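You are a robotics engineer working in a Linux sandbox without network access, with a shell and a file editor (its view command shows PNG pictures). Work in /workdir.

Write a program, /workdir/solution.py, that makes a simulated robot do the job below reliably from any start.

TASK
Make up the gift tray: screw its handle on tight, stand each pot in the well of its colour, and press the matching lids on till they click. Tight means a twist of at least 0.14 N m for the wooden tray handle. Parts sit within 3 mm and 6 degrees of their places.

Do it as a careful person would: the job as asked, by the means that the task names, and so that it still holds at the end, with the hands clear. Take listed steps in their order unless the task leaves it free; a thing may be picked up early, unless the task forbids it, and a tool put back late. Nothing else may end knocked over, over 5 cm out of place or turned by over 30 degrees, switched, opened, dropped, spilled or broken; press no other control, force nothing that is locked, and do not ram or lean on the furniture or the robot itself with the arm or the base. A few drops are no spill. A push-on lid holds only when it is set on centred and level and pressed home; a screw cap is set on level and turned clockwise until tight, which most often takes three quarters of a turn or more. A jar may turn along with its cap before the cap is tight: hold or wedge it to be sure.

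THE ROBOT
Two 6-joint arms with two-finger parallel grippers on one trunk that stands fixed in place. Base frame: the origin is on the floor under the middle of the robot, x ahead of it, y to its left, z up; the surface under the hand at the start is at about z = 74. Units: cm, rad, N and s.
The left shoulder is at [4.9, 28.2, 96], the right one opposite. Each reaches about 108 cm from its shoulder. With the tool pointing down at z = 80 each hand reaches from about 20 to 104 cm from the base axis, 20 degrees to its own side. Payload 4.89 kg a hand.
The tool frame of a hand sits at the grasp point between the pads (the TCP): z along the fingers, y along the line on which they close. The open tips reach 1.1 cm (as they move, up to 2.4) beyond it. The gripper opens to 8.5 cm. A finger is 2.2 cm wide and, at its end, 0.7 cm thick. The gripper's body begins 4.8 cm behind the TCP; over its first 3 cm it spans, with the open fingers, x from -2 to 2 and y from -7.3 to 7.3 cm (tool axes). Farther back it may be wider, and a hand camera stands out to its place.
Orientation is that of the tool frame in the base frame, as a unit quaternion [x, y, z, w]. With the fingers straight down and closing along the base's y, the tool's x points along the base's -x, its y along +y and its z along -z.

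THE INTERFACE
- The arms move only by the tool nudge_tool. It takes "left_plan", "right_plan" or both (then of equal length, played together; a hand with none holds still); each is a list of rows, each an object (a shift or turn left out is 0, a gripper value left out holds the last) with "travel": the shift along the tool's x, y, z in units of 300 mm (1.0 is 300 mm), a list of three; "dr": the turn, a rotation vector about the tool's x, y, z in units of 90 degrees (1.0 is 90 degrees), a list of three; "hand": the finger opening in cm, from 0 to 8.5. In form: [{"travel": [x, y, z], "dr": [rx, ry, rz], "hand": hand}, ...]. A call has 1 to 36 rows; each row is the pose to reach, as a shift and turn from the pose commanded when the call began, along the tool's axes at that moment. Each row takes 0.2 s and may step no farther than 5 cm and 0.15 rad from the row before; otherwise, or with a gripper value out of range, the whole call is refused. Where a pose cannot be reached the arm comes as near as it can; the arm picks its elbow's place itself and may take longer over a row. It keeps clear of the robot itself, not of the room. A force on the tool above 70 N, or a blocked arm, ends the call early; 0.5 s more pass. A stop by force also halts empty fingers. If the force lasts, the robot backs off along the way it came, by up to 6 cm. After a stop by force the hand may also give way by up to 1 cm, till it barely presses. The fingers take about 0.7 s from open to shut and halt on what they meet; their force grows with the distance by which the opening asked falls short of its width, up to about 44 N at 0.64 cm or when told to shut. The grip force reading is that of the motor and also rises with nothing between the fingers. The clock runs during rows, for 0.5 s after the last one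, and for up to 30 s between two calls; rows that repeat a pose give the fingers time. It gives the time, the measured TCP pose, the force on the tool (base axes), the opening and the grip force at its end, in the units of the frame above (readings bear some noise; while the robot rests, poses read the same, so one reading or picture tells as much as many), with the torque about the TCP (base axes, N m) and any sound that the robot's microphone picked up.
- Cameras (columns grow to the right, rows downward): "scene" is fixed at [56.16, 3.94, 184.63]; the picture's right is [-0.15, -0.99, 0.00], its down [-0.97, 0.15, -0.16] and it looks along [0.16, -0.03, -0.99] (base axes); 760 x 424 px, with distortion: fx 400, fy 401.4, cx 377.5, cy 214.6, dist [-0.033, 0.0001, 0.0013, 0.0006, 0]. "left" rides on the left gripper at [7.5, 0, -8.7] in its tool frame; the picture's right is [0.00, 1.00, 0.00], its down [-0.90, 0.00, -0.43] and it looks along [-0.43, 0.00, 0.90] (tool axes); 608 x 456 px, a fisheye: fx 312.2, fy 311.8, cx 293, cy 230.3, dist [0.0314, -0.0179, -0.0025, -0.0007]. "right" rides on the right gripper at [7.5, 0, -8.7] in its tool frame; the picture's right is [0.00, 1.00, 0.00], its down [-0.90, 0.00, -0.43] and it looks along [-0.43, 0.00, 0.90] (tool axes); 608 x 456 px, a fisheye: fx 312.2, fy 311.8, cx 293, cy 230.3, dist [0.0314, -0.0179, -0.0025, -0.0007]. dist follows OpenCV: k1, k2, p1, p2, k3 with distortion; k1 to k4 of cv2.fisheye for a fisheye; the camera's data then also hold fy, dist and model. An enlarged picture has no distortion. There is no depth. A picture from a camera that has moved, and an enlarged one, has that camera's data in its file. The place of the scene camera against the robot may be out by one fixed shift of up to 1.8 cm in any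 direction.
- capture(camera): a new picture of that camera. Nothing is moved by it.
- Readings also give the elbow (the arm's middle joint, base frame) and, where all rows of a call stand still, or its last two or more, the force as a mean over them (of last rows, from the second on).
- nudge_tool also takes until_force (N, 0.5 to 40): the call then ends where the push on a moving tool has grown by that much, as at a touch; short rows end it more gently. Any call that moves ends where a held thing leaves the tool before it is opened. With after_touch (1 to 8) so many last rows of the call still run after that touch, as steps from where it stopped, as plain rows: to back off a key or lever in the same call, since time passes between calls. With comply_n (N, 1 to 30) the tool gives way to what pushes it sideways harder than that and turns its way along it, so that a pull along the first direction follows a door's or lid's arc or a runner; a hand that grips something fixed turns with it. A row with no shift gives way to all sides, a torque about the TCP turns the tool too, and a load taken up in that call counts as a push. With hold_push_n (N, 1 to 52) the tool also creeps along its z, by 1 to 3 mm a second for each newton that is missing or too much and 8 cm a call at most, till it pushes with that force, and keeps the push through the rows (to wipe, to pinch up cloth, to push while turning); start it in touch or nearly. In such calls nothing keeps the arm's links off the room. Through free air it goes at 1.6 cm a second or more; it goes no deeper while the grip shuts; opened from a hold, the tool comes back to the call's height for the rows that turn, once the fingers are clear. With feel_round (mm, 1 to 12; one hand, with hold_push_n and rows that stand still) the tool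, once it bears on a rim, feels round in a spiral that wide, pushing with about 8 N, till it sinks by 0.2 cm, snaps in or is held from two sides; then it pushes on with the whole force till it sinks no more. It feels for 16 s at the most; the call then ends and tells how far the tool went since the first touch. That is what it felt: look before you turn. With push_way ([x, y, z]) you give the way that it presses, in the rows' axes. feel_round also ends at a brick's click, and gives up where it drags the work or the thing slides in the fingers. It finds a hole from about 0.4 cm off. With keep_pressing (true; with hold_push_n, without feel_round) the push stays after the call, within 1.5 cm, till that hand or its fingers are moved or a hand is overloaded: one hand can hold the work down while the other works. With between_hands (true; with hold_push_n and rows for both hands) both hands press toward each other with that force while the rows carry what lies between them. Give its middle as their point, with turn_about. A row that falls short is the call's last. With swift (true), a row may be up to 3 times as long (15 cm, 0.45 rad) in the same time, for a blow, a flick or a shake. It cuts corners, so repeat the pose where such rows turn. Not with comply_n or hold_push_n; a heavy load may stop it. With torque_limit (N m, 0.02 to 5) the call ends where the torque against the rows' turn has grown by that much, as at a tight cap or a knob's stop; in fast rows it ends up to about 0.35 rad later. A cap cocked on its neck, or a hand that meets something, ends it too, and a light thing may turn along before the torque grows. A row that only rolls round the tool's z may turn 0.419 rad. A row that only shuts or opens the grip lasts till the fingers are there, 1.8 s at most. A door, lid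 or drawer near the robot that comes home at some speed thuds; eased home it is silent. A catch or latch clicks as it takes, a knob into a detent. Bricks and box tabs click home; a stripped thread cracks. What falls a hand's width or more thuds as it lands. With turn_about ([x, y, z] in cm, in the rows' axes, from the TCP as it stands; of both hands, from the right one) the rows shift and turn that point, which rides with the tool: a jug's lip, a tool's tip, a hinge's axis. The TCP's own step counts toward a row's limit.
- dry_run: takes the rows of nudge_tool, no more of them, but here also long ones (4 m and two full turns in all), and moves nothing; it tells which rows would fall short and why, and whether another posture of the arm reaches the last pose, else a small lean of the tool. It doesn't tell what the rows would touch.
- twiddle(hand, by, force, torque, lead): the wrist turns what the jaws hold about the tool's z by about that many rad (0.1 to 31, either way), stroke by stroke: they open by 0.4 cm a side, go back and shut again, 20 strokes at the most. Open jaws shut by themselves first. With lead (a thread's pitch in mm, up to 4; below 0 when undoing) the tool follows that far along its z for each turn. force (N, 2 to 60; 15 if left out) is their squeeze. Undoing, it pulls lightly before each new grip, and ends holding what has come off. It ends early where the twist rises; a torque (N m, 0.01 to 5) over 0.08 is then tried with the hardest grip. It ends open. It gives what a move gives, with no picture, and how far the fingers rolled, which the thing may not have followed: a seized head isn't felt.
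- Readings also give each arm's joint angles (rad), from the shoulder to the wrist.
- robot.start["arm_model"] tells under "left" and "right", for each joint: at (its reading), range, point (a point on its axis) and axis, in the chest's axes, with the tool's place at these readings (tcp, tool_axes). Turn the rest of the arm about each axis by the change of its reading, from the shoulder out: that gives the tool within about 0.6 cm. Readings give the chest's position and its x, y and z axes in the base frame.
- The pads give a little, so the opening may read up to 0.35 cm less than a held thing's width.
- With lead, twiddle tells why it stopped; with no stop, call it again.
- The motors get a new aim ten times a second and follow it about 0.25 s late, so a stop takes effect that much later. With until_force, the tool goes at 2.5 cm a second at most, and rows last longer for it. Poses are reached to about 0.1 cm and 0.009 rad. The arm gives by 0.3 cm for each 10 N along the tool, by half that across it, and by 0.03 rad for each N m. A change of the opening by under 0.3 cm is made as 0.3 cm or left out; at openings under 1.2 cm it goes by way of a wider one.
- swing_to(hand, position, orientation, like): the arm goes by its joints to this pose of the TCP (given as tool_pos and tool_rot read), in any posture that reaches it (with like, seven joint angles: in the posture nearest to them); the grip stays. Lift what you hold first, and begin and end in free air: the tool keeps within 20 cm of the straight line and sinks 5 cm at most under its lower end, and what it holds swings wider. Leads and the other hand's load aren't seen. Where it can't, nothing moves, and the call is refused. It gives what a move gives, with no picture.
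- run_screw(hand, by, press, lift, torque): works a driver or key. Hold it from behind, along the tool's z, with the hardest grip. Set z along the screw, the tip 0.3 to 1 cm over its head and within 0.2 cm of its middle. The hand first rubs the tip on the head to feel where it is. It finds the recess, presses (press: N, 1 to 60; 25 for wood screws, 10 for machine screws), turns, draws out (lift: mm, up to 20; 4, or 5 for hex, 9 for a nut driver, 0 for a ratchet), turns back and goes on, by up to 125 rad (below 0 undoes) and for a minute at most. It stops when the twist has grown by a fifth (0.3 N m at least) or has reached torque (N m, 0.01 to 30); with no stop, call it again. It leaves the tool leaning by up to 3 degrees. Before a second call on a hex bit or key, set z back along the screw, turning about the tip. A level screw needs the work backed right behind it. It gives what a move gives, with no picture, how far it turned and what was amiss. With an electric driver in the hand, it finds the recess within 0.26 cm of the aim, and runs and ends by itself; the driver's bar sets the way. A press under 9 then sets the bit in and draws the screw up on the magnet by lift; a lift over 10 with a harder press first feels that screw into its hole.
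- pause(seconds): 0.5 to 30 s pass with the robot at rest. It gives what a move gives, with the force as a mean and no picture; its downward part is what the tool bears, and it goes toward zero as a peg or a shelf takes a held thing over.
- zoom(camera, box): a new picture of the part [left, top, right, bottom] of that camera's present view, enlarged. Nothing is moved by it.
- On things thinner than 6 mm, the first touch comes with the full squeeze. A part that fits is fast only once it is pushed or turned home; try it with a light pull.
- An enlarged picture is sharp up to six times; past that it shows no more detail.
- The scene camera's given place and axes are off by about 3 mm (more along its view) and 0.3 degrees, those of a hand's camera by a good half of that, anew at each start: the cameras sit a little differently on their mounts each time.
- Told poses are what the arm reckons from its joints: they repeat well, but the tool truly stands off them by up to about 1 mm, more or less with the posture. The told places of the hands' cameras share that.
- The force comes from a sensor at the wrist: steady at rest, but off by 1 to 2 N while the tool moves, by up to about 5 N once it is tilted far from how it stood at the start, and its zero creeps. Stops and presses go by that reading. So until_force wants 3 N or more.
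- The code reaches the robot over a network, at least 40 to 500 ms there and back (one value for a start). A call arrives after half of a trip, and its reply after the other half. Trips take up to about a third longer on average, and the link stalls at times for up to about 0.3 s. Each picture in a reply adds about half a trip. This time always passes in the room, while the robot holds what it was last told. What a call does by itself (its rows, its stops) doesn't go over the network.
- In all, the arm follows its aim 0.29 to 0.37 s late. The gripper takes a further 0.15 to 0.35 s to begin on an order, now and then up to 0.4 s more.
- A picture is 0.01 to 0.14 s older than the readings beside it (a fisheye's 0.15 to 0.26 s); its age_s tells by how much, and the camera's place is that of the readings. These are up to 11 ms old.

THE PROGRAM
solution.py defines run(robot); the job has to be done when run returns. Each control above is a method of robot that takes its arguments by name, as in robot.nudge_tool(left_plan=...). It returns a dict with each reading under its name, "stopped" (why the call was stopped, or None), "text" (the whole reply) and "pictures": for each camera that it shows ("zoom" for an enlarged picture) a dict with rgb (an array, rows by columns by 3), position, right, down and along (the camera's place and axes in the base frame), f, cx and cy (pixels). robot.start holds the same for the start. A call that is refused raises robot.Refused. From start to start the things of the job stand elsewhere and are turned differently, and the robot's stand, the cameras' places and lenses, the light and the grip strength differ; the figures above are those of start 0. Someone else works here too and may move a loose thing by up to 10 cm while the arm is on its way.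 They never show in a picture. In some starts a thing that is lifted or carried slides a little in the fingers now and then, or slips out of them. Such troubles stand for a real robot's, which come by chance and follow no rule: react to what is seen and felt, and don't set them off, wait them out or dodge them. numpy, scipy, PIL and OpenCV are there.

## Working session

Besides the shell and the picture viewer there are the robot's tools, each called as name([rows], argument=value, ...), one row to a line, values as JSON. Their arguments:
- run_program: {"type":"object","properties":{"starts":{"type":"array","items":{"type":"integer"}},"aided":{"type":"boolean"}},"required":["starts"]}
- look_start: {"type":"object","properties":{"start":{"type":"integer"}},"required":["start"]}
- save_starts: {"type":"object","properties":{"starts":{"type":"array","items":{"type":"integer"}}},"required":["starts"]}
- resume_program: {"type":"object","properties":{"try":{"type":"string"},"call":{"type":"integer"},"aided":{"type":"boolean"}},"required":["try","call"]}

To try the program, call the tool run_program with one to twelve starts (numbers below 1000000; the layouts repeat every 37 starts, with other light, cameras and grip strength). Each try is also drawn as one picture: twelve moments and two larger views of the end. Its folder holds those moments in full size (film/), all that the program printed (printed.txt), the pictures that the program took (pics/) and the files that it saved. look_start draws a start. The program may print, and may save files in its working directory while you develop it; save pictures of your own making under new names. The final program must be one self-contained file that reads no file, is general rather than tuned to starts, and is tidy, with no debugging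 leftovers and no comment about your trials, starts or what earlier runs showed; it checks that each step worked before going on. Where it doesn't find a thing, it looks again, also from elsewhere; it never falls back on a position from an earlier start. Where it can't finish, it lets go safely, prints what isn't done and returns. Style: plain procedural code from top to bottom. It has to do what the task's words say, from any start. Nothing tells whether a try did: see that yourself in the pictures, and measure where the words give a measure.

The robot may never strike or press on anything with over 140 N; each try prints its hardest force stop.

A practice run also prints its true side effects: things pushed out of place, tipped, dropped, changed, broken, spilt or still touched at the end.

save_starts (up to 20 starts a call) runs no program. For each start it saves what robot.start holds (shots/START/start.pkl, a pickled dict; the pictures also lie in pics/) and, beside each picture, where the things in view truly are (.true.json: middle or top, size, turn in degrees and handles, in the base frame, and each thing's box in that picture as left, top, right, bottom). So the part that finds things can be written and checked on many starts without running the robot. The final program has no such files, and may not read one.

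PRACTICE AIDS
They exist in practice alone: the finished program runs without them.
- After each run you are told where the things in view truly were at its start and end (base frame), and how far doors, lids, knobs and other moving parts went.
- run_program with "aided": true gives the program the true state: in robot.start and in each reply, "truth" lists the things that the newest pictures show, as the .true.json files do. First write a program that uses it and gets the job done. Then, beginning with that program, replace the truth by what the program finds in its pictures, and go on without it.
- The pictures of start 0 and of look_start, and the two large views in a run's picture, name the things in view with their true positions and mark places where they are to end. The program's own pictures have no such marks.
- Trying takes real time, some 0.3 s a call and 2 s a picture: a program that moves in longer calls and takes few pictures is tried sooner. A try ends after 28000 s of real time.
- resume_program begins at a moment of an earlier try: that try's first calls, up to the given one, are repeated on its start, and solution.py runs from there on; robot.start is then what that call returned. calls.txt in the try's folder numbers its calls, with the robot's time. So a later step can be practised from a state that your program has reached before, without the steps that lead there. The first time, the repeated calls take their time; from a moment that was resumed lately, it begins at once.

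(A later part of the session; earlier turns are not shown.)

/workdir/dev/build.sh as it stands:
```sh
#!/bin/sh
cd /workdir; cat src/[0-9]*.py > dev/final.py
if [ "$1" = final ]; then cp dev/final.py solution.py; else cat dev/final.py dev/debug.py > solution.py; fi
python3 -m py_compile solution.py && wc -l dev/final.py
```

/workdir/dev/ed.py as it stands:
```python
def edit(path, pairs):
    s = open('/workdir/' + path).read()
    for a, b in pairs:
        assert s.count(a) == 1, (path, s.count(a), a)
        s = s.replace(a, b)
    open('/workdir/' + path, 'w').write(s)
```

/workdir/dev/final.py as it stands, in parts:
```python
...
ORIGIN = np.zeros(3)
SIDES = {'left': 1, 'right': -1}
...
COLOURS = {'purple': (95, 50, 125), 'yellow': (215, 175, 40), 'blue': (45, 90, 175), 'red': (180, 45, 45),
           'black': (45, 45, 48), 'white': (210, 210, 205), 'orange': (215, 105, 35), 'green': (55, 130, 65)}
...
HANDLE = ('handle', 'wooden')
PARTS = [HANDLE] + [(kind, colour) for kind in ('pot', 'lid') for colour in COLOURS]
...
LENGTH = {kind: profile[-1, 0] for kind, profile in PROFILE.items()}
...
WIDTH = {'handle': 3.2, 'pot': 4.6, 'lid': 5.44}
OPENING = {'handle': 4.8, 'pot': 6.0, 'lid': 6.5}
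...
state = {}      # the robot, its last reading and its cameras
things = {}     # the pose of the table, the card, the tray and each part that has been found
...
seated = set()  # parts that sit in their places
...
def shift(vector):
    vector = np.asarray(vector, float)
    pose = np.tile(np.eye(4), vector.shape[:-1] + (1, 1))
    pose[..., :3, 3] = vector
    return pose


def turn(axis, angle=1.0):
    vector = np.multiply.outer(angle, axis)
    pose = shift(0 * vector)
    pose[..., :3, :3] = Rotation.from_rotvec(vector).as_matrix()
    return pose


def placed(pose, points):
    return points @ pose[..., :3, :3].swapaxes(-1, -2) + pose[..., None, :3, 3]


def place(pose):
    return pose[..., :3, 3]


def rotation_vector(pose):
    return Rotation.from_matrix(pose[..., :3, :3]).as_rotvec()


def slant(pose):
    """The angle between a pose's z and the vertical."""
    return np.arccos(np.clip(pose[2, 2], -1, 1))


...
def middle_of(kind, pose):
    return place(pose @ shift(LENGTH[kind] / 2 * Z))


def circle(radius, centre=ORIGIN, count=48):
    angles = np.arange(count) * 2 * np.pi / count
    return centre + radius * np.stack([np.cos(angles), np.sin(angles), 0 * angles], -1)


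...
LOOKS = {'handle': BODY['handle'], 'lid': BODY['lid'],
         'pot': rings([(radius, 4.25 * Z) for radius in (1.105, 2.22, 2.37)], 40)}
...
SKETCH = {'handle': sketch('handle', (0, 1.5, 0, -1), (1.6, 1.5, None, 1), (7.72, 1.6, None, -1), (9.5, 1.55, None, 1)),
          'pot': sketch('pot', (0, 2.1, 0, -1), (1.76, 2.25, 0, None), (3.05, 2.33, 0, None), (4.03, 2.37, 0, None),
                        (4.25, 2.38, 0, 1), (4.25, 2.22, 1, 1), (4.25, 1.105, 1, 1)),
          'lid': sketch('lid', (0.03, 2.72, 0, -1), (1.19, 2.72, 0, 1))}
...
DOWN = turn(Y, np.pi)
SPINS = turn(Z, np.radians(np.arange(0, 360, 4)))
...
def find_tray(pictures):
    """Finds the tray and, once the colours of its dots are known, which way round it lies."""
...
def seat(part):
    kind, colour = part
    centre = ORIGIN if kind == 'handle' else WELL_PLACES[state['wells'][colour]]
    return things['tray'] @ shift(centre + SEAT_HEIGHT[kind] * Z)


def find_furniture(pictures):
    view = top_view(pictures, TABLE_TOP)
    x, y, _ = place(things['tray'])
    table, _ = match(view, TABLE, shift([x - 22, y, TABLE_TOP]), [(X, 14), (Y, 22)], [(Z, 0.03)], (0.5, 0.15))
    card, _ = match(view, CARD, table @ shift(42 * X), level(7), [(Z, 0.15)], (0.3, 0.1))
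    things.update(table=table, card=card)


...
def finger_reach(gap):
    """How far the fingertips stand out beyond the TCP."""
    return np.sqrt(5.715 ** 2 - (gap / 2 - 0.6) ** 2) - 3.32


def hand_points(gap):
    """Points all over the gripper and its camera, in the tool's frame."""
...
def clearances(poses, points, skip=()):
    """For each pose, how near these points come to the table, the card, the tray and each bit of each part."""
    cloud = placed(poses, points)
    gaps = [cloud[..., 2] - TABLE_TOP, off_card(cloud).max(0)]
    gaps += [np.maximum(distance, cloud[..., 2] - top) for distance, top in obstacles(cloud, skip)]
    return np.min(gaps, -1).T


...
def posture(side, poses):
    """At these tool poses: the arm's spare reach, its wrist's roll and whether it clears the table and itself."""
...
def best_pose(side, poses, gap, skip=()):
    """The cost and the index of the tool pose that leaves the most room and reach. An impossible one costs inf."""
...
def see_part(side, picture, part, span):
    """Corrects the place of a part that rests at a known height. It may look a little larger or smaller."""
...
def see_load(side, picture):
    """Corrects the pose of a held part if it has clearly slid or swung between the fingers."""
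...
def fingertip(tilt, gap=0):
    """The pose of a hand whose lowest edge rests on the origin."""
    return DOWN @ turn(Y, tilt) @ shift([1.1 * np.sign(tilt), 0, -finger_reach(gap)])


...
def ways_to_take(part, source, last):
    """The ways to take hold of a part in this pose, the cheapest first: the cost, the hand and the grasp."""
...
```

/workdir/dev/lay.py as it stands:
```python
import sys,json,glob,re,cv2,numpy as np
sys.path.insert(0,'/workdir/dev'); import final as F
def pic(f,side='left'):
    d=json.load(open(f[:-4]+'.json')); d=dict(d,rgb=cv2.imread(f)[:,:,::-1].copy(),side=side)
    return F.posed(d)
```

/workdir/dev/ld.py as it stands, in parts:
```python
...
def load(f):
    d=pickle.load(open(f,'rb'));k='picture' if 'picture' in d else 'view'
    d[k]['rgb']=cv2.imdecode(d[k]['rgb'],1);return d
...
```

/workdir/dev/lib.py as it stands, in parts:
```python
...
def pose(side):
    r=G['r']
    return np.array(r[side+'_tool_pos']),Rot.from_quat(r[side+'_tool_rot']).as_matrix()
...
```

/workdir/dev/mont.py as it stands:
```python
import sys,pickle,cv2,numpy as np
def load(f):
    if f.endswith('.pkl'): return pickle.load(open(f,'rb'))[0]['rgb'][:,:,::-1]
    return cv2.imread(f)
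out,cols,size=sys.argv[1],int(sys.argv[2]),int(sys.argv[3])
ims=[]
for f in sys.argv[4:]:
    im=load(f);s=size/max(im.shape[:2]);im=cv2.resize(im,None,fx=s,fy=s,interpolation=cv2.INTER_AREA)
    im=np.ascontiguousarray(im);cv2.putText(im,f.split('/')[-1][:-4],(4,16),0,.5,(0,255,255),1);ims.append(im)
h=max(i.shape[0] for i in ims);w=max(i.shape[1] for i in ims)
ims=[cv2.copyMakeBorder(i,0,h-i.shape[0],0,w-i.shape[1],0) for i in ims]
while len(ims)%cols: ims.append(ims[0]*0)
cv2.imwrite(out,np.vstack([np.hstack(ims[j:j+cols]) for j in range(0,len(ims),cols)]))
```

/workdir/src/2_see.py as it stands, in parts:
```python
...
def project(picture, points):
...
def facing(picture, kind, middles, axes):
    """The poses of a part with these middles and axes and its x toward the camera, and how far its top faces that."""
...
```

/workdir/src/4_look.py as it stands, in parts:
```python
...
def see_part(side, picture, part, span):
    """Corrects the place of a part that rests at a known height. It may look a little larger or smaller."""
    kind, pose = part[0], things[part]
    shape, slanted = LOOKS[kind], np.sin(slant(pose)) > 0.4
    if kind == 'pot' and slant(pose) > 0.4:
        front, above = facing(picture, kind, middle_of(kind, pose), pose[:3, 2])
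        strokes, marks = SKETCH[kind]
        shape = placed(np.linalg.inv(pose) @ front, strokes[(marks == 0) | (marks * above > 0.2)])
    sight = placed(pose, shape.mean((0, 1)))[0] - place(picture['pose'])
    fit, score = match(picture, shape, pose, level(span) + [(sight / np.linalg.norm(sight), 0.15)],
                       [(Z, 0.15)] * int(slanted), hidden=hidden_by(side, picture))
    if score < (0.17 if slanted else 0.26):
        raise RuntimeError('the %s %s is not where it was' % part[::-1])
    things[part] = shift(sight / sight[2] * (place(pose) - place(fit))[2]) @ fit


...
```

```bash
cd /workdir && cat >> dev/lay.py <<'E'
from final import *
def surveys(run):
    fs=sorted(glob.glob('/workdir/runs/%s/pics/*_zoom.png'%run)); out=[]; cur=[]
    for f in fs:
        d=json.load(open(f[:-4]+'.json'))
        if d['f']<400 and d['position'][2]>107:
            cur.append(f)
            if len(cur)==12: out.append(cur); cur=[]
    return out
def furnish(files):
    state.update(tints={},wells=dict(zip(COLOURS,range(8))),offset={s:ORIGIN for s in SIDES}); things.clear(); seated.clear()
    ps=[pic(f,'left' if k<6 else 'right') for k,f in enumerate(files)]
    find_tray(ps); find_furniture(ps); return ps
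F.tool=lambda s: shift([36,46*SIDES[s],102])@DOWN
def fill(kinds=('handle','pot','lid')):
    for p in PARTS:
        things.pop(p,None)
        if p[0] in kinds: things[p]=seat(p)
def tilt(g): return np.degrees(np.arccos(np.clip(-g[2,2],-1,1)))*np.sign(g[2,0])
E
python - <<'E'
import sys; sys.path.insert(0,'/workdir/dev')
from lay import *
for fs in surveys('034_start27'):
    furnish(fs); fill()
    print({k:(np.round(place(things[k]),2).tolist(),round(float(np.degrees(rotation_vector(things[k])[2])),1)) for k in ('tray','table','card')})
    for p in PARTS[9:]:
        if place(seat(p))[0]>94:
            print('  ',np.round(place(seat(p)),1),[(round(c,1),s,round(tilt(g))) for c,s,g in ways_to_take(p,seat(p),True)][:6])
E
```

```text
{'tray': ([89.16, 15.76, 76.0], -0.4), 'table': ([62.86, 13.62, 74.0], 0.0), 'card': ([104.76, 15.01, 74.0], -0.9)}
   [97.7 15.7 78.1] [(np.float64(5.5), 'left', 30)]
   [95.2 21.7 78.1] [(np.float64(2.2), 'left', 30), (np.float64(2.3), 'left', 22), (np.float64(2.5), 'left', 15), (np.float64(2.5), 'left', -22), (np.float64(2.5), 'left', -15), (np.float64(2.9), 'left', -8)]
   [95.1  9.7 78.1] [(np.float64(3.9), 'left', 30), (np.float64(4.8), 'left', 22), (np.float64(5.3), 'left', -22), (np.float64(6.4), 'left', 15), (np.float64(6.5), 'left', -15)]
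{'tray': ([89.2, 15.82, 76.0], -0.1), 'table': ([63.0, 13.62, 74.0], 0.0), 'card': ([104.8, 14.72, 74.0], -1.4)}
   [97.7 15.8 78.1] [(np.float64(5.5), 'left', 30)]
   [95.2 21.8 78.1] [(np.float64(2.2), 'left', 30), (np.float64(2.3), 'left', 22), (np.float64(2.4), 'left', 15), (np.float64(2.5), 'left', -22), (np.float64(2.5), 'left', -15), (np.float64(2.9), 'left', -8)]
   [95.2  9.8 78.1] [(np.float64(3.9), 'left', 30), (np.float64(4.8), 'left', 22), (np.float64(5.3), 'left', -22), (np.float64(6.4), 'left', 15), (np.float64(6.5), 'left', -15)]
{'tray': ([89.2, 15.75, 76.0], -0.3), 'table': ([62.9, 13.55, 74.0], 0.2), 'card': ([104.8, 15.71, 74.0], -1.2)}
   [97.7 15.7 78.1] [(np.float64(5.5), 'left', 30)]
   [95.3 21.7 78.1] [(np.float64(2.2), 'left', 30), (np.float64(2.3), 'left', 22), (np.float64(2.5), 'left', 15), (np.float64(2.5), 'left', -22), (np.float64(2.5), 'left', -15), (np.float64(2.9), 'left', -8)]
   [95.2  9.7 78.1] [(np.float64(3.9), 'left', 30), (np.float64(4.8), 'left', 22), (np.float64(5.3), 'left', -22), (np.float64(6.4), 'left', 15), (np.float64(6.5), 'left', -15)]
```

```bash
cd /workdir && python - <<'E'
import sys,pickle,gzip; sys.path.insert(0,'/workdir/dev')
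from lay import *
L={}
for d in sorted(glob.glob('runs/0*_start*')):
    n=int(d.split('start')[1])%37; s=sorted(glob.glob(d+'/snap*'))
    if s:
        st,th,_,_=pickle.load(gzip.open(s[0])); L[n]=(dict(th),st['wells'])
for n in range(20,30):
    furnish(surveys('034_start%d'%n)[0]); L[n]=(dict(things),state['wells'])
pickle.dump(L,open('dev/layouts.pk','wb'))
for n,(th,w) in sorted(L.items()):
    t,c,tb=[place(th[k]) for k in ('tray','card','table')]
    print(n,'tray',np.round(t[:2],1),'yaw %.0f'%(np.degrees(rotation_vector(th['tray'])[2])%45),'table',np.round(tb[:2],1),'tray-table',np.round((t-tb)[:2],1),'card-table',np.round((c-tb)[:2],1),'card-tray %.1f'%(c-t)[0])
E
```

```text
0 tray [85.1  0.3] yaw 44 table [58.  -1.5] tray-table [27.1  1.8] card-table [42.3  0.4] card-tray 15.2
1 tray [82.3  4.1] yaw 0 table [58.   3.5] tray-table [24.3  0.6] card-table [41.4 -6.4] card-tray 17.1
2 tray [83. -1.] yaw 1 table [58.2 -1.4] tray-table [24.8  0.4] card-table [41.9  0.6] card-tray 17.1
3 tray [ 79.1 -12.8] yaw 39 table [ 58.2 -11.3] tray-table [20.9 -1.4] card-table [42.4 -3. ] card-tray 21.5
4 tray [84.3  1.7] yaw 0 table [58.2 -1.4] tray-table [26.   3.1] card-table [41.2 -5. ] card-tray 15.2
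5 tray [80.5 -1.5] yaw 45 table [58.3 -1.3] tray-table [22.2 -0.2] card-table [41.4 -0. ] card-tray 19.2
6 tray [82.  -8.2] yaw 44 table [ 58.1 -11.5] tray-table [23.8  3.4] card-table [41.7 -5.5] card-tray 17.9
7 tray [ 73.  -10.8] yaw 42 table [ 58.2 -11.4] tray-table [14.8  0.6] card-table [41.1  2.2] card-tray 26.3
8 tray [82.8  4.3] yaw 33 table [58.   3.5] tray-table [24.8  0.8] card-table [43.1  1. ] card-tray 18.3
9 tray [80.5 -1.6] yaw 45 table [58.1 -1.3] tray-table [22.4 -0.3] card-table [41.4 -0.3] card-tray 19.0
10 tray [83.9  5.6] yaw 4 table [57.8  3.8] tray-table [26.2  1.8] card-table [42.3  0.6] card-tray 16.1
11 tray [84.9  0.3] yaw 37 table [57.9 -1.4] tray-table [27.   1.7] card-table [43.2 -2. ] card-tray 16.2
12 tray [85.5  3.4] yaw 45 table [63.   3.5] tray-table [22.5 -0.1] card-table [43.2  0.6] card-tray 20.7
13 tray [81.7 -4.4] yaw 2 table [58.1 -6.5] tray-table [23.6  2.1] card-table [41.8 -2.5] card-tray 18.2
14 tray [82.6  8. ] yaw 42 table [58.1  8.5] tray-table [24.6 -0.6] card-table [42.4 -0.5] card-tray 17.8
15 tray [80.5 -1.5] yaw 0 table [57.8 -1.5] tray-table [22.6 -0. ] card-table [42.1  7.3] card-tray 19.5
16 tray [82.6 -0.3] yaw 37 table [57.9 -1.4] tray-table [24.7  1. ] card-table [41.8  5. ] card-tray 17.1
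17 tray [83.3  2.4] yaw 1 table [58.1  3.5] tray-table [25.2 -1.1] card-table [41.7  2.1] card-tray 16.5
18 tray [86.5  7.7] yaw 42 table [63.3  8.5] tray-table [23.3 -0.8] card-table [42.9  2.9] card-tray 19.6
19 tray [ 84.  -11.2] yaw 41 table [ 58.5 -11.5] tray-table [25.6  0.3] card-table [40.8 -1.2] card-tray 15.2
20 tray [85.5 -6.5] yaw 44 table [63.2 -6.4] tray-table [22.3 -0.2] card-table [41.9 -0.7] card-tray 19.6
21 tray [ 83.2 -12.3] yaw 2 table [ 57.9 -11.4] tray-table [25.3 -0.8] card-table [42.9  3.3] card-tray 17.6
22 tray [82.5  8.1] yaw 1 table [58.   8.5] tray-table [24.5 -0.5] card-table [42.1 -5.7] card-tray 17.6
23 tray [85.3 10.7] yaw 5 table [58.   8.5] tray-table [27.3  2.2] card-table [42.6 -0.4] card-tray 15.3
24 tray [85.6 -7.2] yaw 4 table [62.9 -6.7] tray-table [22.6 -0.5] card-table [41.9  3.7] card-tray 19.2
25 tray [84.6  6.8] yaw 9 table [57.9  8.5] tray-table [26.6 -1.7] card-table [43.2 -1.6] card-tray 16.6
26 tray [ 82.2 -12.3] yaw 3 table [ 58.4 -11.3] tray-table [23.8 -1. ] card-table [42.5 -3.3] card-tray 18.7
27 tray [89.2 15.8] yaw 45 table [62.9 13.6] tray-table [26.3  2.2] card-table [41.9  1.4] card-tray 15.6
28 tray [80.3 -0.6] yaw 1 table [58.1 -1.6] tray-table [22.2  1. ] card-table [42.9  0.3] card-tray 20.8
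29 tray [81.2  8.6] yaw 44 table [57.9  8.6] tray-table [23.3  0. ] card-table [42.4  2.6] card-tray 19.0
```

```bash
cd /workdir && cat > dev/far.py <<'E'
import sys,pickle; sys.path.insert(0,'/workdir/dev')
from lay import *
from multiprocessing import Pool
def setup(x,y,yaw,gap=15.2):
    things.clear(); state.update(wells=dict(zip(COLOURS,range(8))))
    things.update(tray=shift([x,y,76])@turn(Z,np.radians(yaw)),table=shift([x-26,y,74]),card=shift([x+gap,y,74])); fill()
def lidgrasp(t):
    t=np.radians(t); slope=abs(np.sin(t)); corner=np.sign(t)*(1.1-0.8*slope-slope**2)
    return shift([corner,0,.17])@fingertip(t,WIDTH['lid'])
def potgrasp(t): return shift(3.3*Z)@DOWN@turn(Y,np.radians(t))@shift((1.25-finger_reach(4.6))*Z)
def room(part,g):
    best=-9
    for side in SIDES:
        poses=seat(part)@SPINS@g
        spare,roll,clear=posture(side,poses); spare=np.minimum(spare,posture(side,shift(3*Z)@poses)[0])
        ok=clear&(spare>.5)&(abs(roll)<2.75)
        if ok.any(): best=max(best,clearances(poses[ok],hand_points(OPENING[part[0]]),[part]).min(1).max())
    return best
T=(-45,-37,-30,-22,-15,0,15,22,30,37,45)
def one(a):
    setup(*a); out=[]
    for kind,g in (('pot',potgrasp),('lid',lidgrasp)):
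        fill(('handle','pot') if kind=='pot' else ('handle','pot','lid'))
        R=[[room((kind,c),g(t)) for t in T] for c in ('purple','yellow','green')]
        r=min(R,key=max); out.append(kind+' '+' '.join('  . ' if v<-5 else '%4.1f'%v for v in r))
    return '%-14s'%(a,)+' | '.join(out)
if __name__=='__main__':
    print(' '*18+' '.join('%4d'%t for t in T))
    for l in Pool(4).map(one,[(x,y,yaw) for x in (85,87,89.5,91) for y in (0,8,15.6) for yaw in (0,10,-10)]): print(l)
E
python dev/far.py
```

```text
                   -45  -37  -30  -22  -15    0   15   22   30   37   45
(85, 0, 0)    pot  0.6  0.5  0.4  0.0  0.2   .   0.2  0.0  0.4  0.5  0.6 | lid  0.9  0.5  0.2  0.0  0.1   .   0.1  0.0  0.2  0.5  0.9
(85, 0, 10)   pot  0.6  0.5  0.6  0.6  0.2   .   0.2  0.6  0.6  0.5  0.6 | lid  0.9  0.9  0.9  0.4  0.1   .   0.1  0.4  0.9  0.9  0.9
(85, 0, -10)  pot  0.6  0.5  0.6  0.6  0.2   .   0.2  0.6  0.6  0.5  0.6 | lid  0.9  0.9  0.9  0.4  0.1   .   0.1  0.4  0.9  0.9  0.9
(85, 8, 0)    pot  0.6  0.5  0.6  0.6  0.2   .   0.2  0.6  0.6  0.5  0.6 | lid  0.9  0.9  0.9  0.4  0.2   .   0.2  0.4  0.9  0.9  0.9
(85, 8, 10)   pot  0.6  0.6  0.6  0.7  0.4   .   0.4  0.7  0.6  0.6  0.6 | lid  0.9  0.9  0.9  0.9  0.5   .   0.5  0.9  0.9  0.9  0.9
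(85, 8, -10)  pot  0.6  0.5  0.4  0.1  0.2   .   0.2  0.1  0.4  0.5  0.6 | lid  0.9  0.8  0.2  0.2  0.1   .   0.1  0.2  0.2  0.8  0.9
(85, 15.6, 0) pot  0.6  0.6  0.6  0.7  0.8  0.8  0.8  0.7  0.6  0.6  0.6 | lid  0.9  0.9  0.9  0.9  0.8   .   0.8  0.9  0.9  0.9  0.9
(85, 15.6, 10)pot  0.6  0.6  0.6  0.7  0.8  0.8  0.8  0.7  0.6  0.6  0.6 | lid  0.9  0.9  0.9  0.9  0.9  0.6  0.9  0.9  0.9  0.9  0.9
(85, 15.6, -10)pot  0.6  0.5  0.6  0.6  0.3   .   0.3  0.6  0.6  0.5  0.6 | lid  0.7  0.8  0.6  0.4  0.2   .   0.2  0.4  0.6  0.8  0.7
(87, 0, 0)    pot  0.6  0.3 -0.0 -0.1   .    .    .  -0.1 -0.0  0.3  0.6 | lid  0.5  0.2  0.1  0.0   .    .    .   0.0  0.1  0.2  0.5
(87, 0, 10)   pot  0.6  0.5  0.6  0.0   .    .    .   0.0  0.6  0.5  0.6 | lid  0.9  0.8  0.4  0.0   .    .    .   0.0  0.4  0.8  0.9
(87, 0, -10)  pot  0.6  0.5  0.6  0.0   .    .    .   0.0  0.6  0.5  0.6 | lid  0.9  0.8  0.4  0.0   .    .    .   0.0  0.4  0.8  0.9
(87, 8, 0)    pot  0.6  0.5  0.6  0.1  0.2   .   0.2  0.1  0.6  0.5  0.6 | lid  0.9  0.5  0.4  0.2  0.1   .   0.1  0.2  0.4  0.5  0.9
(87, 8, 10)   pot  0.6  0.5  0.6  0.7  0.2   .   0.2  0.7  0.6  0.5  0.6 | lid  0.9  0.9  0.9  0.4  0.2   .   0.2  0.4  0.9  0.9  0.9
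(87, 8, -10)  pot  0.6  0.3 -0.0 -0.1  0.2   .   0.2 -0.1 -0.0  0.3  0.6 | lid  0.7  0.2  0.1  0.0 -0.1   .  -0.1  0.0  0.1  0.2  0.7
(87, 15.6, 0) pot  0.6  0.5  0.6  0.6  0.2   .   0.2  0.6  0.6  0.5  0.6 | lid  0.9  0.8  0.6  0.4  0.2   .   0.2  0.4  0.6  0.8  0.9
(87, 15.6, 10)pot  0.6  0.6  0.6  0.5  0.2   .   0.2  0.5  0.6  0.6  0.6 | lid  0.9  0.9  0.9  0.9  0.5   .   0.5  0.9  0.9  0.9  0.9
(87, 15.6, -10)pot  0.6  0.5  0.4  0.1  0.2   .   0.2  0.1  0.4  0.5  0.6 | lid  0.5  0.3  0.2  0.2  0.1   .   0.1  0.2  0.2  0.3  0.5
(89.5, 0, 0)  pot  0.2 -0.2 -0.2   .    .    .    .    .  -0.2 -0.5  0.2 | lid  0.0 -0.1  0.1   .    .    .    .    .   0.1 -0.4  0.0
(89.5, 0, 10) pot  0.6  0.5 -0.0 -0.1   .    .    .  -0.1 -0.0  0.5  0.6 | lid  0.7  0.3  0.1  0.0   .    .    .   0.0  0.1  0.3  0.7
(89.5, 0, -10)pot  0.6  0.5 -0.0 -0.1   .    .    .  -0.1 -0.0  0.5  0.6 | lid  0.7  0.3  0.1  0.0   .    .    .   0.0  0.1  0.3  0.7
(89.5, 8, 0)  pot  0.6  0.3 -0.0 -0.1   .    .    .  -0.1 -0.0  0.3  0.6 | lid  0.5  0.2  0.1  0.0   .    .    .   0.0  0.1  0.2  0.5
(89.5, 8, 10) pot  0.6  0.5  0.6  0.0  0.2   .   0.2  0.0  0.6  0.5  0.6 | lid  0.9  0.8  0.4  0.0 -0.1   .  -0.1  0.0  0.4  0.8  0.9
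(89.5, 8, -10)pot -0.0 -0.2 -0.2 -0.1   .    .    .  -0.1 -0.2 -0.2 -0.0 | lid  0.0 -0.1  0.1  0.0   .    .    .   0.0  0.1 -0.1  0.0
(89.5, 15.6, 0)pot  0.6  0.5  0.4  0.0  0.2   .   0.2  0.0  0.4  0.5  0.6 | lid  0.7  0.3  0.2  0.0  0.1   .   0.1  0.0  0.2  0.3  0.7
(89.5, 15.6, 10)pot  0.6  0.6  0.3  0.1  0.2   .   0.2  0.1  0.3  0.6  0.6 | lid  0.9  0.4  0.1  0.0  0.1   .   0.1  0.0  0.1  0.4  0.9
(89.5, 15.6, -10)pot  0.2  0.1 -0.2 -0.1  0.2   .   0.2 -0.1 -0.2  0.1  0.2 | lid  0.0 -0.0  0.1  0.0 -0.1   .  -0.1  0.0  0.1 -0.0  0.0
(91, 0, 0)    pot -0.3 -0.2 -0.2   .    .    .    .    .  -0.2 -0.6 -0.3 | lid -0.1 -0.1  0.1   .    .    .    .    .   0.1 -0.4 -0.4
(91, 0, 10)   pot  0.4  0.1 -0.2   .    .    .    .    .  -0.7  0.1  0.4 | lid  0.2 -0.0  0.1   .    .    .    .    .  -0.6 -0.0  0.2
(91, 0, -10)  pot  0.4  0.1 -0.2   .    .    .    .    .  -0.7  0.1  0.4 | lid  0.2 -0.0  0.1   .    .    .    .    .  -0.6 -0.0  0.2
(91, 8, 0)    pot  0.4 -0.2 -0.2 -0.1   .    .    .  -0.1 -0.2 -0.2  0.4 | lid  0.2 -0.1  0.1  0.0   .    .    .   0.0  0.1 -0.1  0.2
(91, 8, 10)   pot  0.6  0.5  0.2 -0.1   .    .    .  -0.1  0.2  0.5  0.6 | lid  0.7  0.3  0.1  0.0   .    .    .   0.0  0.1  0.3  0.7
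(91, 8, -10)  pot -0.3 -0.2 -0.2 -0.3   .    .    .  -0.3 -0.2 -0.2 -0.3 | lid -0.1 -0.1  0.1 -0.0   .    .    .  -0.1  0.1 -0.1 -0.2
(91, 15.6, 0) pot  0.6  0.3 -0.0 -0.1 -0.1   .  -0.1 -0.1 -0.0  0.3  0.6 | lid  0.2  0.2  0.1  0.0 -0.1   .  -0.1  0.0  0.1  0.2  0.2
(91, 15.6, 10)pot  0.6  0.2 -0.1 -0.1 -0.1   .  -0.5 -0.3 -0.2  0.2  0.6 | lid  0.5  0.0  0.1  0.0 -0.1   .  -0.1  0.0  0.1  0.0  0.5
(91, 15.6, -10)pot -0.0 -0.2 -0.2 -0.1 -0.4   .  -0.4 -0.1 -0.2 -0.2 -0.0 | lid -0.1 -0.1  0.1  0.0 -0.1   .  -0.1  0.0  0.1 -0.1 -0.2
```

```bash
cd /workdir && cat > /tmp/ab.py <<'E'
import sys,pickle,glob,numpy as np
sys.path.insert(0,'/workdir/dev'); from final import *
rows=[]
for f in sorted(glob.glob('/workdir/runs/0[23]*/m*see_part.pk')+glob.glob('/workdir/runs/0[23]*/m*see_load.pk')):
    d=pickle.load(open(f,'rb')); p=d['picture']
    if 'load' in f:
        side=list(d['loads'])[0]; part=d['loads'][side][0]
    else:
        c=[k for k in PARTS if k in d['things'] and np.allclose(d['things'][k],d['pose'])]
        if not c: continue
        part=c[0]
    if part[0]!='pot' or slant(d['pose'])>.4: continue
    above=facing(p,'pot',middle_of('pot',d['pose']),d['pose'][:3,2])[1][0]
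    rows.append(('load' if 'load' in f else 'target' if d['loads'] else 'part',above,d['score'],f))
pickle.dump(rows,open('/tmp/ab.pk','wb'))
for mode in ('part','target','load'):
    for lo in np.arange(0,1,.1):
        s=[r[2] for r in rows if r[0]==mode and lo<=r[1]<lo+.1]
        if s: print(mode,'%.1f'%lo,len(s),np.percentile(s,[0,10,50]).round(2))
E
python /tmp/ab.py
```

```text
part 0.5 14 [0.44 0.46 0.55]
part 0.6 36 [0.33 0.5  0.59]
part 0.7 91 [0.38 0.47 0.56]
part 0.8 450 [0.02 0.45 0.54]
part 0.9 251 [0.03 0.48 0.56]
target 0.7 2 [0.66 0.66 0.66]
target 0.8 47 [0.49 0.54 0.62]
target 0.9 310 [0.54 0.65 0.72]
load 0.5 57 [0.41 0.43 0.53]
load 0.6 105 [0.3  0.39 0.51]
load 0.7 207 [0.31 0.43 0.52]
load 0.8 693 [0.27 0.44 0.52]
load 0.9 132 [0.34 0.51 0.6 ]
```

```bash
cd /workdir && python - <<'E'
import sys; sys.path.insert(0,'dev')
from ed import edit
edit('src/4_look.py',[("""    shape, slanted = LOOKS[kind], np.sin(slant(pose)) > 0.4
    if kind == 'pot' and slant(pose) > 0.4:
        front, above = facing(picture, kind, middle_of(kind, pose), pose[:3, 2])
        strokes, marks = SKETCH[kind]
""","""    shape, slanted = LOOKS[kind], np.sin(slant(pose)) > 0.4
    front, above = facing(picture, kind, middle_of(kind, pose), pose[:3, 2])
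    if kind == 'pot' and (slanted or above < 0.45):
        strokes, marks = SKETCH[kind]
""")])
E
dev/build.sh final; cat > /tmp/t26.py <<'E'
import sys,pickle; sys.path.insert(0,'/workdir/dev')
from lay import *
_m=F.match; last=[0]
def m(*a,**k):
    r=_m(*a,**k); last[0]=r[1]; last[1:]=[a[1],r[0]]; return r
F.match=m
R='/workdir/runs/034_start26/pics/'
l=pic(R+'000_left.png'); mount=shift([7.5,0,-8.7]); mount[:3,:3]=np.transpose([[0,1,0],[-.9,0,-.436],[-.436,0,.9]])
F.finger_gap=lambda s:6.0; ims=[]
for n in (226,229,279,282,327,330):
    p=pic(R+'%d_zoom.png'%n); part=('pot','red')
    F.hidden_by=lambda *a:None
    for off in ((0,0),(.4,.3),(-.4,-.3),(3,2)):
        things[part]=shift([106+off[0],15.8+off[1],74])
        try: see_part('left',p,part,.6)
        except RuntimeError: pass
        print(n,off,'above %.2f'%facing(p,'pot',middle_of('pot',things[part]),Z)[1][0],'score %.2f'%last[0],np.round(place(things[part]),2))
        if off==(0,0):
            im=p['rgb'][:,:,::-1].copy()
            for u in project(p,placed(last[2],last[1][:,0])): cv2.circle(im,tuple(np.round(u).astype(int).tolist()),2,(0,255,255),-1)
            cv2.imwrite('/tmp/o%d.png'%n,im)
E
python /tmp/t26.py; python dev/mont.py /tmp/m.jpg 4 450 /tmp/o{226,229,282,330}.png
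```

```text
1342 dev/final.py
226 (0, 0) above 0.56 score 0.58 [106.08  15.57  74.  ]
226 (0.4, 0.3) above 0.56 score 0.58 [106.08  15.57  74.  ]
226 (-0.4, -0.3) above 0.56 score 0.58 [106.08  15.56  74.  ]
226 (3, 2) above 0.50 score 0.12 [109.   17.8  74. ]
229 (0, 0) above 0.17 score 0.45 [106.52  15.37  74.  ]
229 (0.4, 0.3) above 0.17 score 0.47 [106.52  15.47  74.  ]
229 (-0.4, -0.3) above 0.17 score 0.33 [106.46  15.37  74.  ]
229 (3, 2) above 0.15 score 0.11 [109.   17.8  74. ]
279 (0, 0) above 0.51 score 0.60 [106.07  15.55  74.  ]
279 (0.4, 0.3) above 0.51 score 0.60 [106.08  15.55  74.  ]
279 (-0.4, -0.3) above 0.51 score 0.60 [106.07  15.55  74.  ]
279 (3, 2) above 0.45 score 0.11 [109.   17.8  74. ]
282 (0, 0) above 0.17 score 0.45 [106.5   15.47  74.  ]
282 (0.4, 0.3) above 0.17 score 0.46 [106.48  15.48  74.  ]
282 (-0.4, -0.3) above 0.17 score 0.34 [106.42  15.3   74.  ]
282 (3, 2) above 0.15 score 0.10 [109.   17.8  74. ]
327 (0, 0) above 0.51 score 0.59 [106.11  15.55  74.  ]
327 (0.4, 0.3) above 0.51 score 0.59 [106.12  15.55  74.  ]
327 (-0.4, -0.3) above 0.51 score 0.59 [106.11  15.55  74.  ]
327 (3, 2) above 0.45 score 0.05 [109.   17.8  74. ]
330 (0, 0) above 0.17 score 0.47 [106.45  15.46  74.  ]
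330 (0.4, 0.3) above 0.17 score 0.48 [106.48  15.47  74.  ]
330 (-0.4, -0.3) above 0.17 score 0.45 [106.44  15.46  74.  ]
330 (3, 2) above 0.15 score 0.12 [109.   17.8  74. ]
```

View /tmp/m.jpg

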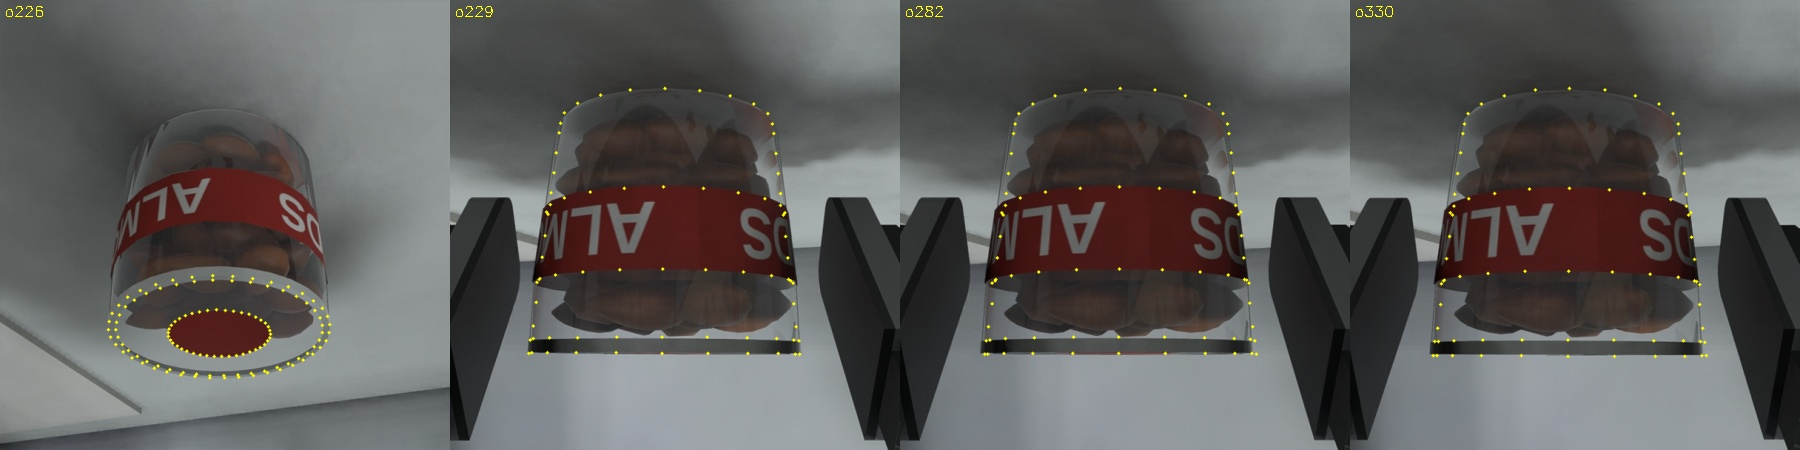

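```bash
cd /workdir && cat > /tmp/tight.py <<'E'
import sys,pickle,time; sys.path.insert(0,'/workdir/dev')
from lay import *
from multiprocessing import Pool
L=pickle.load(open('/workdir/dev/layouts.pk','rb'))
def c(part):
    w=ways_to_take(part,seat(part),True); return (w[0][0],tilt(w[0][2]),len(w)) if w else (np.inf,0,0)
def one(n):
    th,w=L[n]; things.clear(); things.update({k:th[k] for k in ('tray','table','card')}); state['wells']=w; s='%2d '%n
    for kind,kinds in (('pot',('handle','pot')),('lid',('handle','pot','lid'))):
        fill(kinds); t=time.time()
        cs={col:c((kind,col)) for col in COLOURS}; t=time.time()-t
        order=sorted(cs,key=lambda k:-cs[k][0]); col=order[0]
        fill(kinds[:-1]); s+=' | %s %.1f t%3.0f n%2d (2nd %.1f) first: %.1f t%3.0f n%2d'%(kind,*cs[col],cs[order[1]][0],*c((kind,col)))
    return s+' %.1fs'%t
for l in Pool(4).map(one,sorted(L)): print(l)
E
python /tmp/tight.py
```

```text
 0  | pot 4.9 t 30 n 6 (2nd 2.0) first: 2.4 t-15 n10 | lid 5.3 t 30 n 2 (2nd 2.3) first: 2.9 t-22 n10 3.9s
 1  | pot 2.6 t -8 n12 (2nd 1.9) first: 1.4 t -8 n12 | lid 3.2 t 30 n10 (2nd 2.3) first: 2.2 t -8 n12 4.7s
 2  | pot 4.0 t 30 n10 (2nd 1.7) first: 1.7 t-15 n12 | lid 4.1 t 30 n 6 (2nd 2.3) first: 2.5 t-15 n11 4.4s
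 3  | pot 1.4 t -0 n15 (2nd 1.2) first: 0.5 t -0 n15 | lid 2.2 t 30 n15 (2nd 2.2) first: 1.2 t -0 n15 5.1s
 4  | pot 4.3 t 30 n 8 (2nd 2.0) first: 1.9 t-15 n10 | lid 4.4 t 30 n 4 (2nd 2.3) first: 2.7 t-15 n10 4.2s
 5  | pot 2.5 t -8 n14 (2nd 1.6) first: 1.2 t -8 n14 | lid 2.8 t 30 n14 (2nd 2.3) first: 2.0 t -8 n14 5.0s
 6  | pot 2.3 t -8 n 9 (2nd 2.1) first: 1.0 t -8 n11 | lid 2.7 t 30 n 9 (2nd 2.3) first: 1.8 t -8 n11 4.7s
 7  | pot 1.2 t -0 n16 (2nd 1.2) first: 0.4 t -0 n16 | lid 2.1 t 15 n15 (2nd 2.0) first: 0.9 t -0 n15 6.0s
 8  | pot 3.2 t 30 n12 (2nd 1.9) first: 1.6 t-15 n12 | lid 3.2 t 30 n10 (2nd 2.3) first: 2.4 t-15 n12 4.6s
 9  | pot 2.5 t -8 n14 (2nd 1.6) first: 1.2 t -8 n14 | lid 2.8 t 30 n14 (2nd 2.3) first: 2.0 t -8 n14 5.3s
10  | pot 2.8 t -8 n 7 (2nd 2.1) first: 1.5 t -8 n10 | lid 3.2 t 30 n 7 (2nd 2.3) first: 2.3 t-15 n10 4.1s
11  | pot 3.9 t 30 n 6 (2nd 2.1) first: 2.1 t-15 n10 | lid 4.0 t 30 n 5 (2nd 2.3) first: 2.8 t-22 n10 4.2s
12  | pot 4.7 t 30 n 3 (2nd 2.1) first: 2.0 t-15 n 7 | lid 5.0 t 30 n 3 (2nd 2.3) first: 2.8 t-15 n 7 3.6s
13  | pot 2.5 t -8 n12 (2nd 1.7) first: 1.2 t -8 n12 | lid 3.1 t 30 n10 (2nd 2.3) first: 2.0 t -8 n12 4.8s
14  | pot 2.4 t -8 n 8 (2nd 2.0) first: 1.2 t -8 n 9 | lid 3.2 t 30 n 8 (2nd 2.3) first: 2.0 t -8 n10 4.5s
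15  | pot 2.5 t -8 n14 (2nd 1.5) first: 1.2 t -8 n14 | lid 2.8 t 30 n14 (2nd 2.3) first: 2.0 t -8 n14 4.9s
16  | pot 2.9 t 30 n10 (2nd 1.9) first: 1.6 t-15 n12 | lid 2.9 t 30 n10 (2nd 2.3) first: 2.4 t-15 n12 4.8s
17  | pot 3.4 t -8 n10 (2nd 1.9) first: 1.6 t-15 n12 | lid 3.7 t 30 n10 (2nd 2.3) first: 2.4 t-15 n12 4.6s
18  | pot 4.4 t-15 n 3 (2nd 2.4) first: 1.9 t-15 n 5 | lid 5.3 t 30 n 3 (2nd 2.4) first: 2.7 t-15 n 5 3.4s
19  | pot 2.4 t -8 n 7 (2nd 2.4) first: 1.1 t -8 n 7 | lid 2.8 t 30 n 7 (2nd 2.5) first: 1.9 t -8 n 7 4.0s
20  | pot 4.1 t 30 n 5 (2nd 2.3) first: 1.7 t-15 n 8 | lid 4.3 t 30 n 3 (2nd 2.4) first: 2.5 t-15 n 7 3.9s
21  | pot 2.3 t -0 n 8 (2nd 2.1) first: 1.0 t -8 n 8 | lid 3.0 t 30 n 8 (2nd 2.4) first: 1.8 t -8 n 8 4.2s
22  | pot 2.3 t -8 n 9 (2nd 2.1) first: 1.1 t -8 n11 | lid 2.8 t 30 n 7 (2nd 2.3) first: 1.9 t -8 n 9 4.6s
23  | pot 2.7 t -8 n 7 (2nd 2.5) first: 1.4 t -8 n 7 | lid 3.2 t 30 n 7 (2nd 2.6) first: 2.2 t -8 n 7 3.8s
24  | pot 4.5 t-15 n 5 (2nd 2.2) first: 1.7 t-15 n 8 | lid 5.1 t 30 n 3 (2nd 2.4) first: 2.6 t-15 n 7 3.8s
25  | pot 2.7 t -8 n 7 (2nd 2.4) first: 1.5 t -8 n10 | lid 2.9 t 30 n 7 (2nd 2.4) first: 2.3 t -8 n 9 3.1s
26  | pot 1.8 t -0 n 8 (2nd 1.8) first: 0.9 t -8 n 9 | lid 2.7 t 30 n 8 (2nd 2.3) first: 1.7 t -0 n 9 3.7s
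27  | pot 4.7 t-15 n 3 (2nd 3.8) first: 1.9 t-15 n 5 | lid 5.5 t 30 n 1 (2nd 3.9) first: 2.7 t-15 n 5 1.9s
28  | pot 2.5 t -8 n14 (2nd 1.4) first: 1.3 t -8 n14 | lid 2.9 t 30 n14 (2nd 2.3) first: 2.1 t -8 n14 4.1s
29  | pot 2.0 t-15 n15 (2nd 1.9) first: 1.0 t -8 n15 | lid 2.6 t 30 n 9 (2nd 2.3) first: 1.8 t -8 n12 2.4s
```

```bash
cd /workdir && cat > /tmp/reach.py <<'E'
import sys,pickle,time; sys.path.insert(0,'/workdir/dev')
from far import *
def c(part):
    w=ways_to_take(part,seat(part),True); return w[0][0] if w else np.inf
def pr(part):
    top=seat(part)@shift(LENGTH['lid']*Z)
    return min(best_pose(s,top@SPINS@fingertip(t),0,[part,('pot',part[1])])[0] for s in SIDES for t in np.radians((0,10,-10,20,-20,30)))
def one(a):
    setup(*a); fill(('handle',))
    screw=min(best_pose(s,things['tray']@shift(9.5*Z)@SPINS@DOWN,4.8,[HANDLE])[0] for s in SIDES)
    spare=max(posture(s,things['tray']@shift(12.5*Z)@DOWN)[0] for s in SIDES)
    cols=('purple','yellow','green')
    pot=max(c(('pot',k)) for k in cols); fill(('handle','pot')); lid=max(c(('lid',k)) for k in cols); p=max(pr(('lid',k)) for k in cols)
    fill(); second=sorted(c(('lid',k)) for k in cols)[1]
    return '%-16s dist %.1f spare %.1f screw %.1f pot %.1f lid %.1f press %.1f second %.1f'%(a,np.hypot(a[0]-6,42-a[1]),spare,screw,pot,lid,p,second)
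for l in Pool(4).map(one,[(x,y,yaw) for x in (85,87,88.5,90.5) for y in (0,5,10,15) for yaw in (0,-15)]): print(l)
E
python /tmp/reach.py; python dev/mont.py /tmp/m.jpg 3 600 runs/034_start27/pics/{045,047,124}_zoom.png
```

```text
(85, 0, 0)       dist 89.5 spare 1.5 screw 1.0 pot 2.4 lid 2.9 press 0.8 second 2.3
(85, 0, -15)     dist 89.5 spare 1.5 screw 1.0 pot 1.9 lid 2.7 press 0.5 second 2.4
(85, 5, 0)       dist 87.2 spare 3.7 screw 0.3 pot 1.7 lid 2.5 press 0.4 second 2.3
(85, 5, -15)     dist 87.2 spare 3.7 screw 0.3 pot 2.0 lid 2.8 press 0.5 second 2.4
(85, 10, 0)      dist 85.2 spare 5.7 screw 0.1 pot 1.5 lid 2.3 press 0.3 second 2.4
(85, 10, -15)    dist 85.2 spare 5.7 screw 0.1 pot 1.6 lid 2.4 press 0.3 second 2.4
(85, 15, 0)      dist 83.5 spare 7.4 screw 0.1 pot 1.1 lid 1.9 press 0.3 second 2.6
(85, 15, -15)    dist 83.5 spare 7.4 screw 0.1 pot 1.3 lid 2.0 press 0.3 second 2.2
(87, 0, 0)       dist 91.2 spare -0.3 screw inf pot 2.8 lid 3.3 press 1.6 second 2.3
(87, 0, -15)     dist 91.2 spare -0.3 screw inf pot 2.6 lid 3.1 press 1.0 second 2.6
(87, 5, 0)       dist 89.1 spare 1.9 screw 0.8 pot 2.3 lid 2.9 press 0.7 second 2.4
(87, 5, -15)     dist 89.1 spare 1.9 screw 0.8 pot 2.5 lid 3.0 press 1.0 second 2.4
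(87, 10, 0)      dist 87.1 spare 3.8 screw 0.3 pot 1.8 lid 2.6 press 0.4 second 2.6
(87, 10, -15)    dist 87.1 spare 3.8 screw 0.3 pot 2.0 lid 2.8 press 0.6 second 2.4
(87, 15, 0)      dist 85.4 spare 5.5 screw 0.1 pot 1.6 lid 2.3 press 0.3 second 3.1
(87, 15, -15)    dist 85.4 spare 5.5 screw 0.1 pot 1.7 lid 2.5 press 0.4 second 2.3
(88.5, 0, 0)     dist 92.6 spare -1.6 screw inf pot 3.4 lid 3.9 press 1.9 second 2.4
(88.5, 0, -15)   dist 92.6 spare -1.6 screw inf pot 2.9 lid 3.4 press 1.5 second 2.9
(88.5, 5, 0)     dist 90.4 spare 0.5 screw 1.5 pot 2.7 lid 3.1 press 1.2 second 2.5
(88.5, 5, -15)   dist 90.4 spare 0.5 screw 1.5 pot 2.9 lid 3.4 press 1.4 second 2.6
(88.5, 10, 0)    dist 88.5 spare 2.5 screw 0.6 pot 2.2 lid 2.9 press 0.6 second 2.9
(88.5, 10, -15)  dist 88.5 spare 2.5 screw 0.6 pot 2.4 lid 3.0 press 0.9 second 2.5
(88.5, 15, 0)    dist 86.8 spare 4.1 screw 0.3 pot 1.8 lid 2.6 press 0.4 second 3.8
(88.5, 15, -15)  dist 86.8 spare 4.1 screw 0.3 pot 2.0 lid 2.7 press 0.6 second 2.5
(90.5, 0, 0)     dist 94.4 spare -3.4 screw inf pot 5.3 lid 5.1 press 2.6 second 2.5
(90.5, 0, -15)   dist 94.4 spare -3.4 screw inf pot 5.0 lid 5.1 press 2.3 second 3.7
(90.5, 5, 0)     dist 92.2 spare -1.3 screw inf pot 3.4 lid 3.9 press 1.9 second 2.9
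(90.5, 5, -15)   dist 92.2 spare -1.3 screw inf pot 4.1 lid 4.2 press 1.8 second 3.1
(90.5, 10, 0)    dist 90.4 spare 0.6 screw 1.5 pot 2.7 lid 3.2 press 1.3 second 3.6
(90.5, 10, -15)  dist 90.4 spare 0.6 screw 1.5 pot 3.0 lid 3.5 press 1.4 second 2.7
(90.5, 15, 0)    dist 88.7 spare 2.2 screw 0.7 pot 2.4 lid 2.9 press 0.7 second 5.0
(90.5, 15, -15)  dist 88.7 spare 2.2 screw 0.7 pot 2.5 lid 3.1 press 1.0 second 2.9
```

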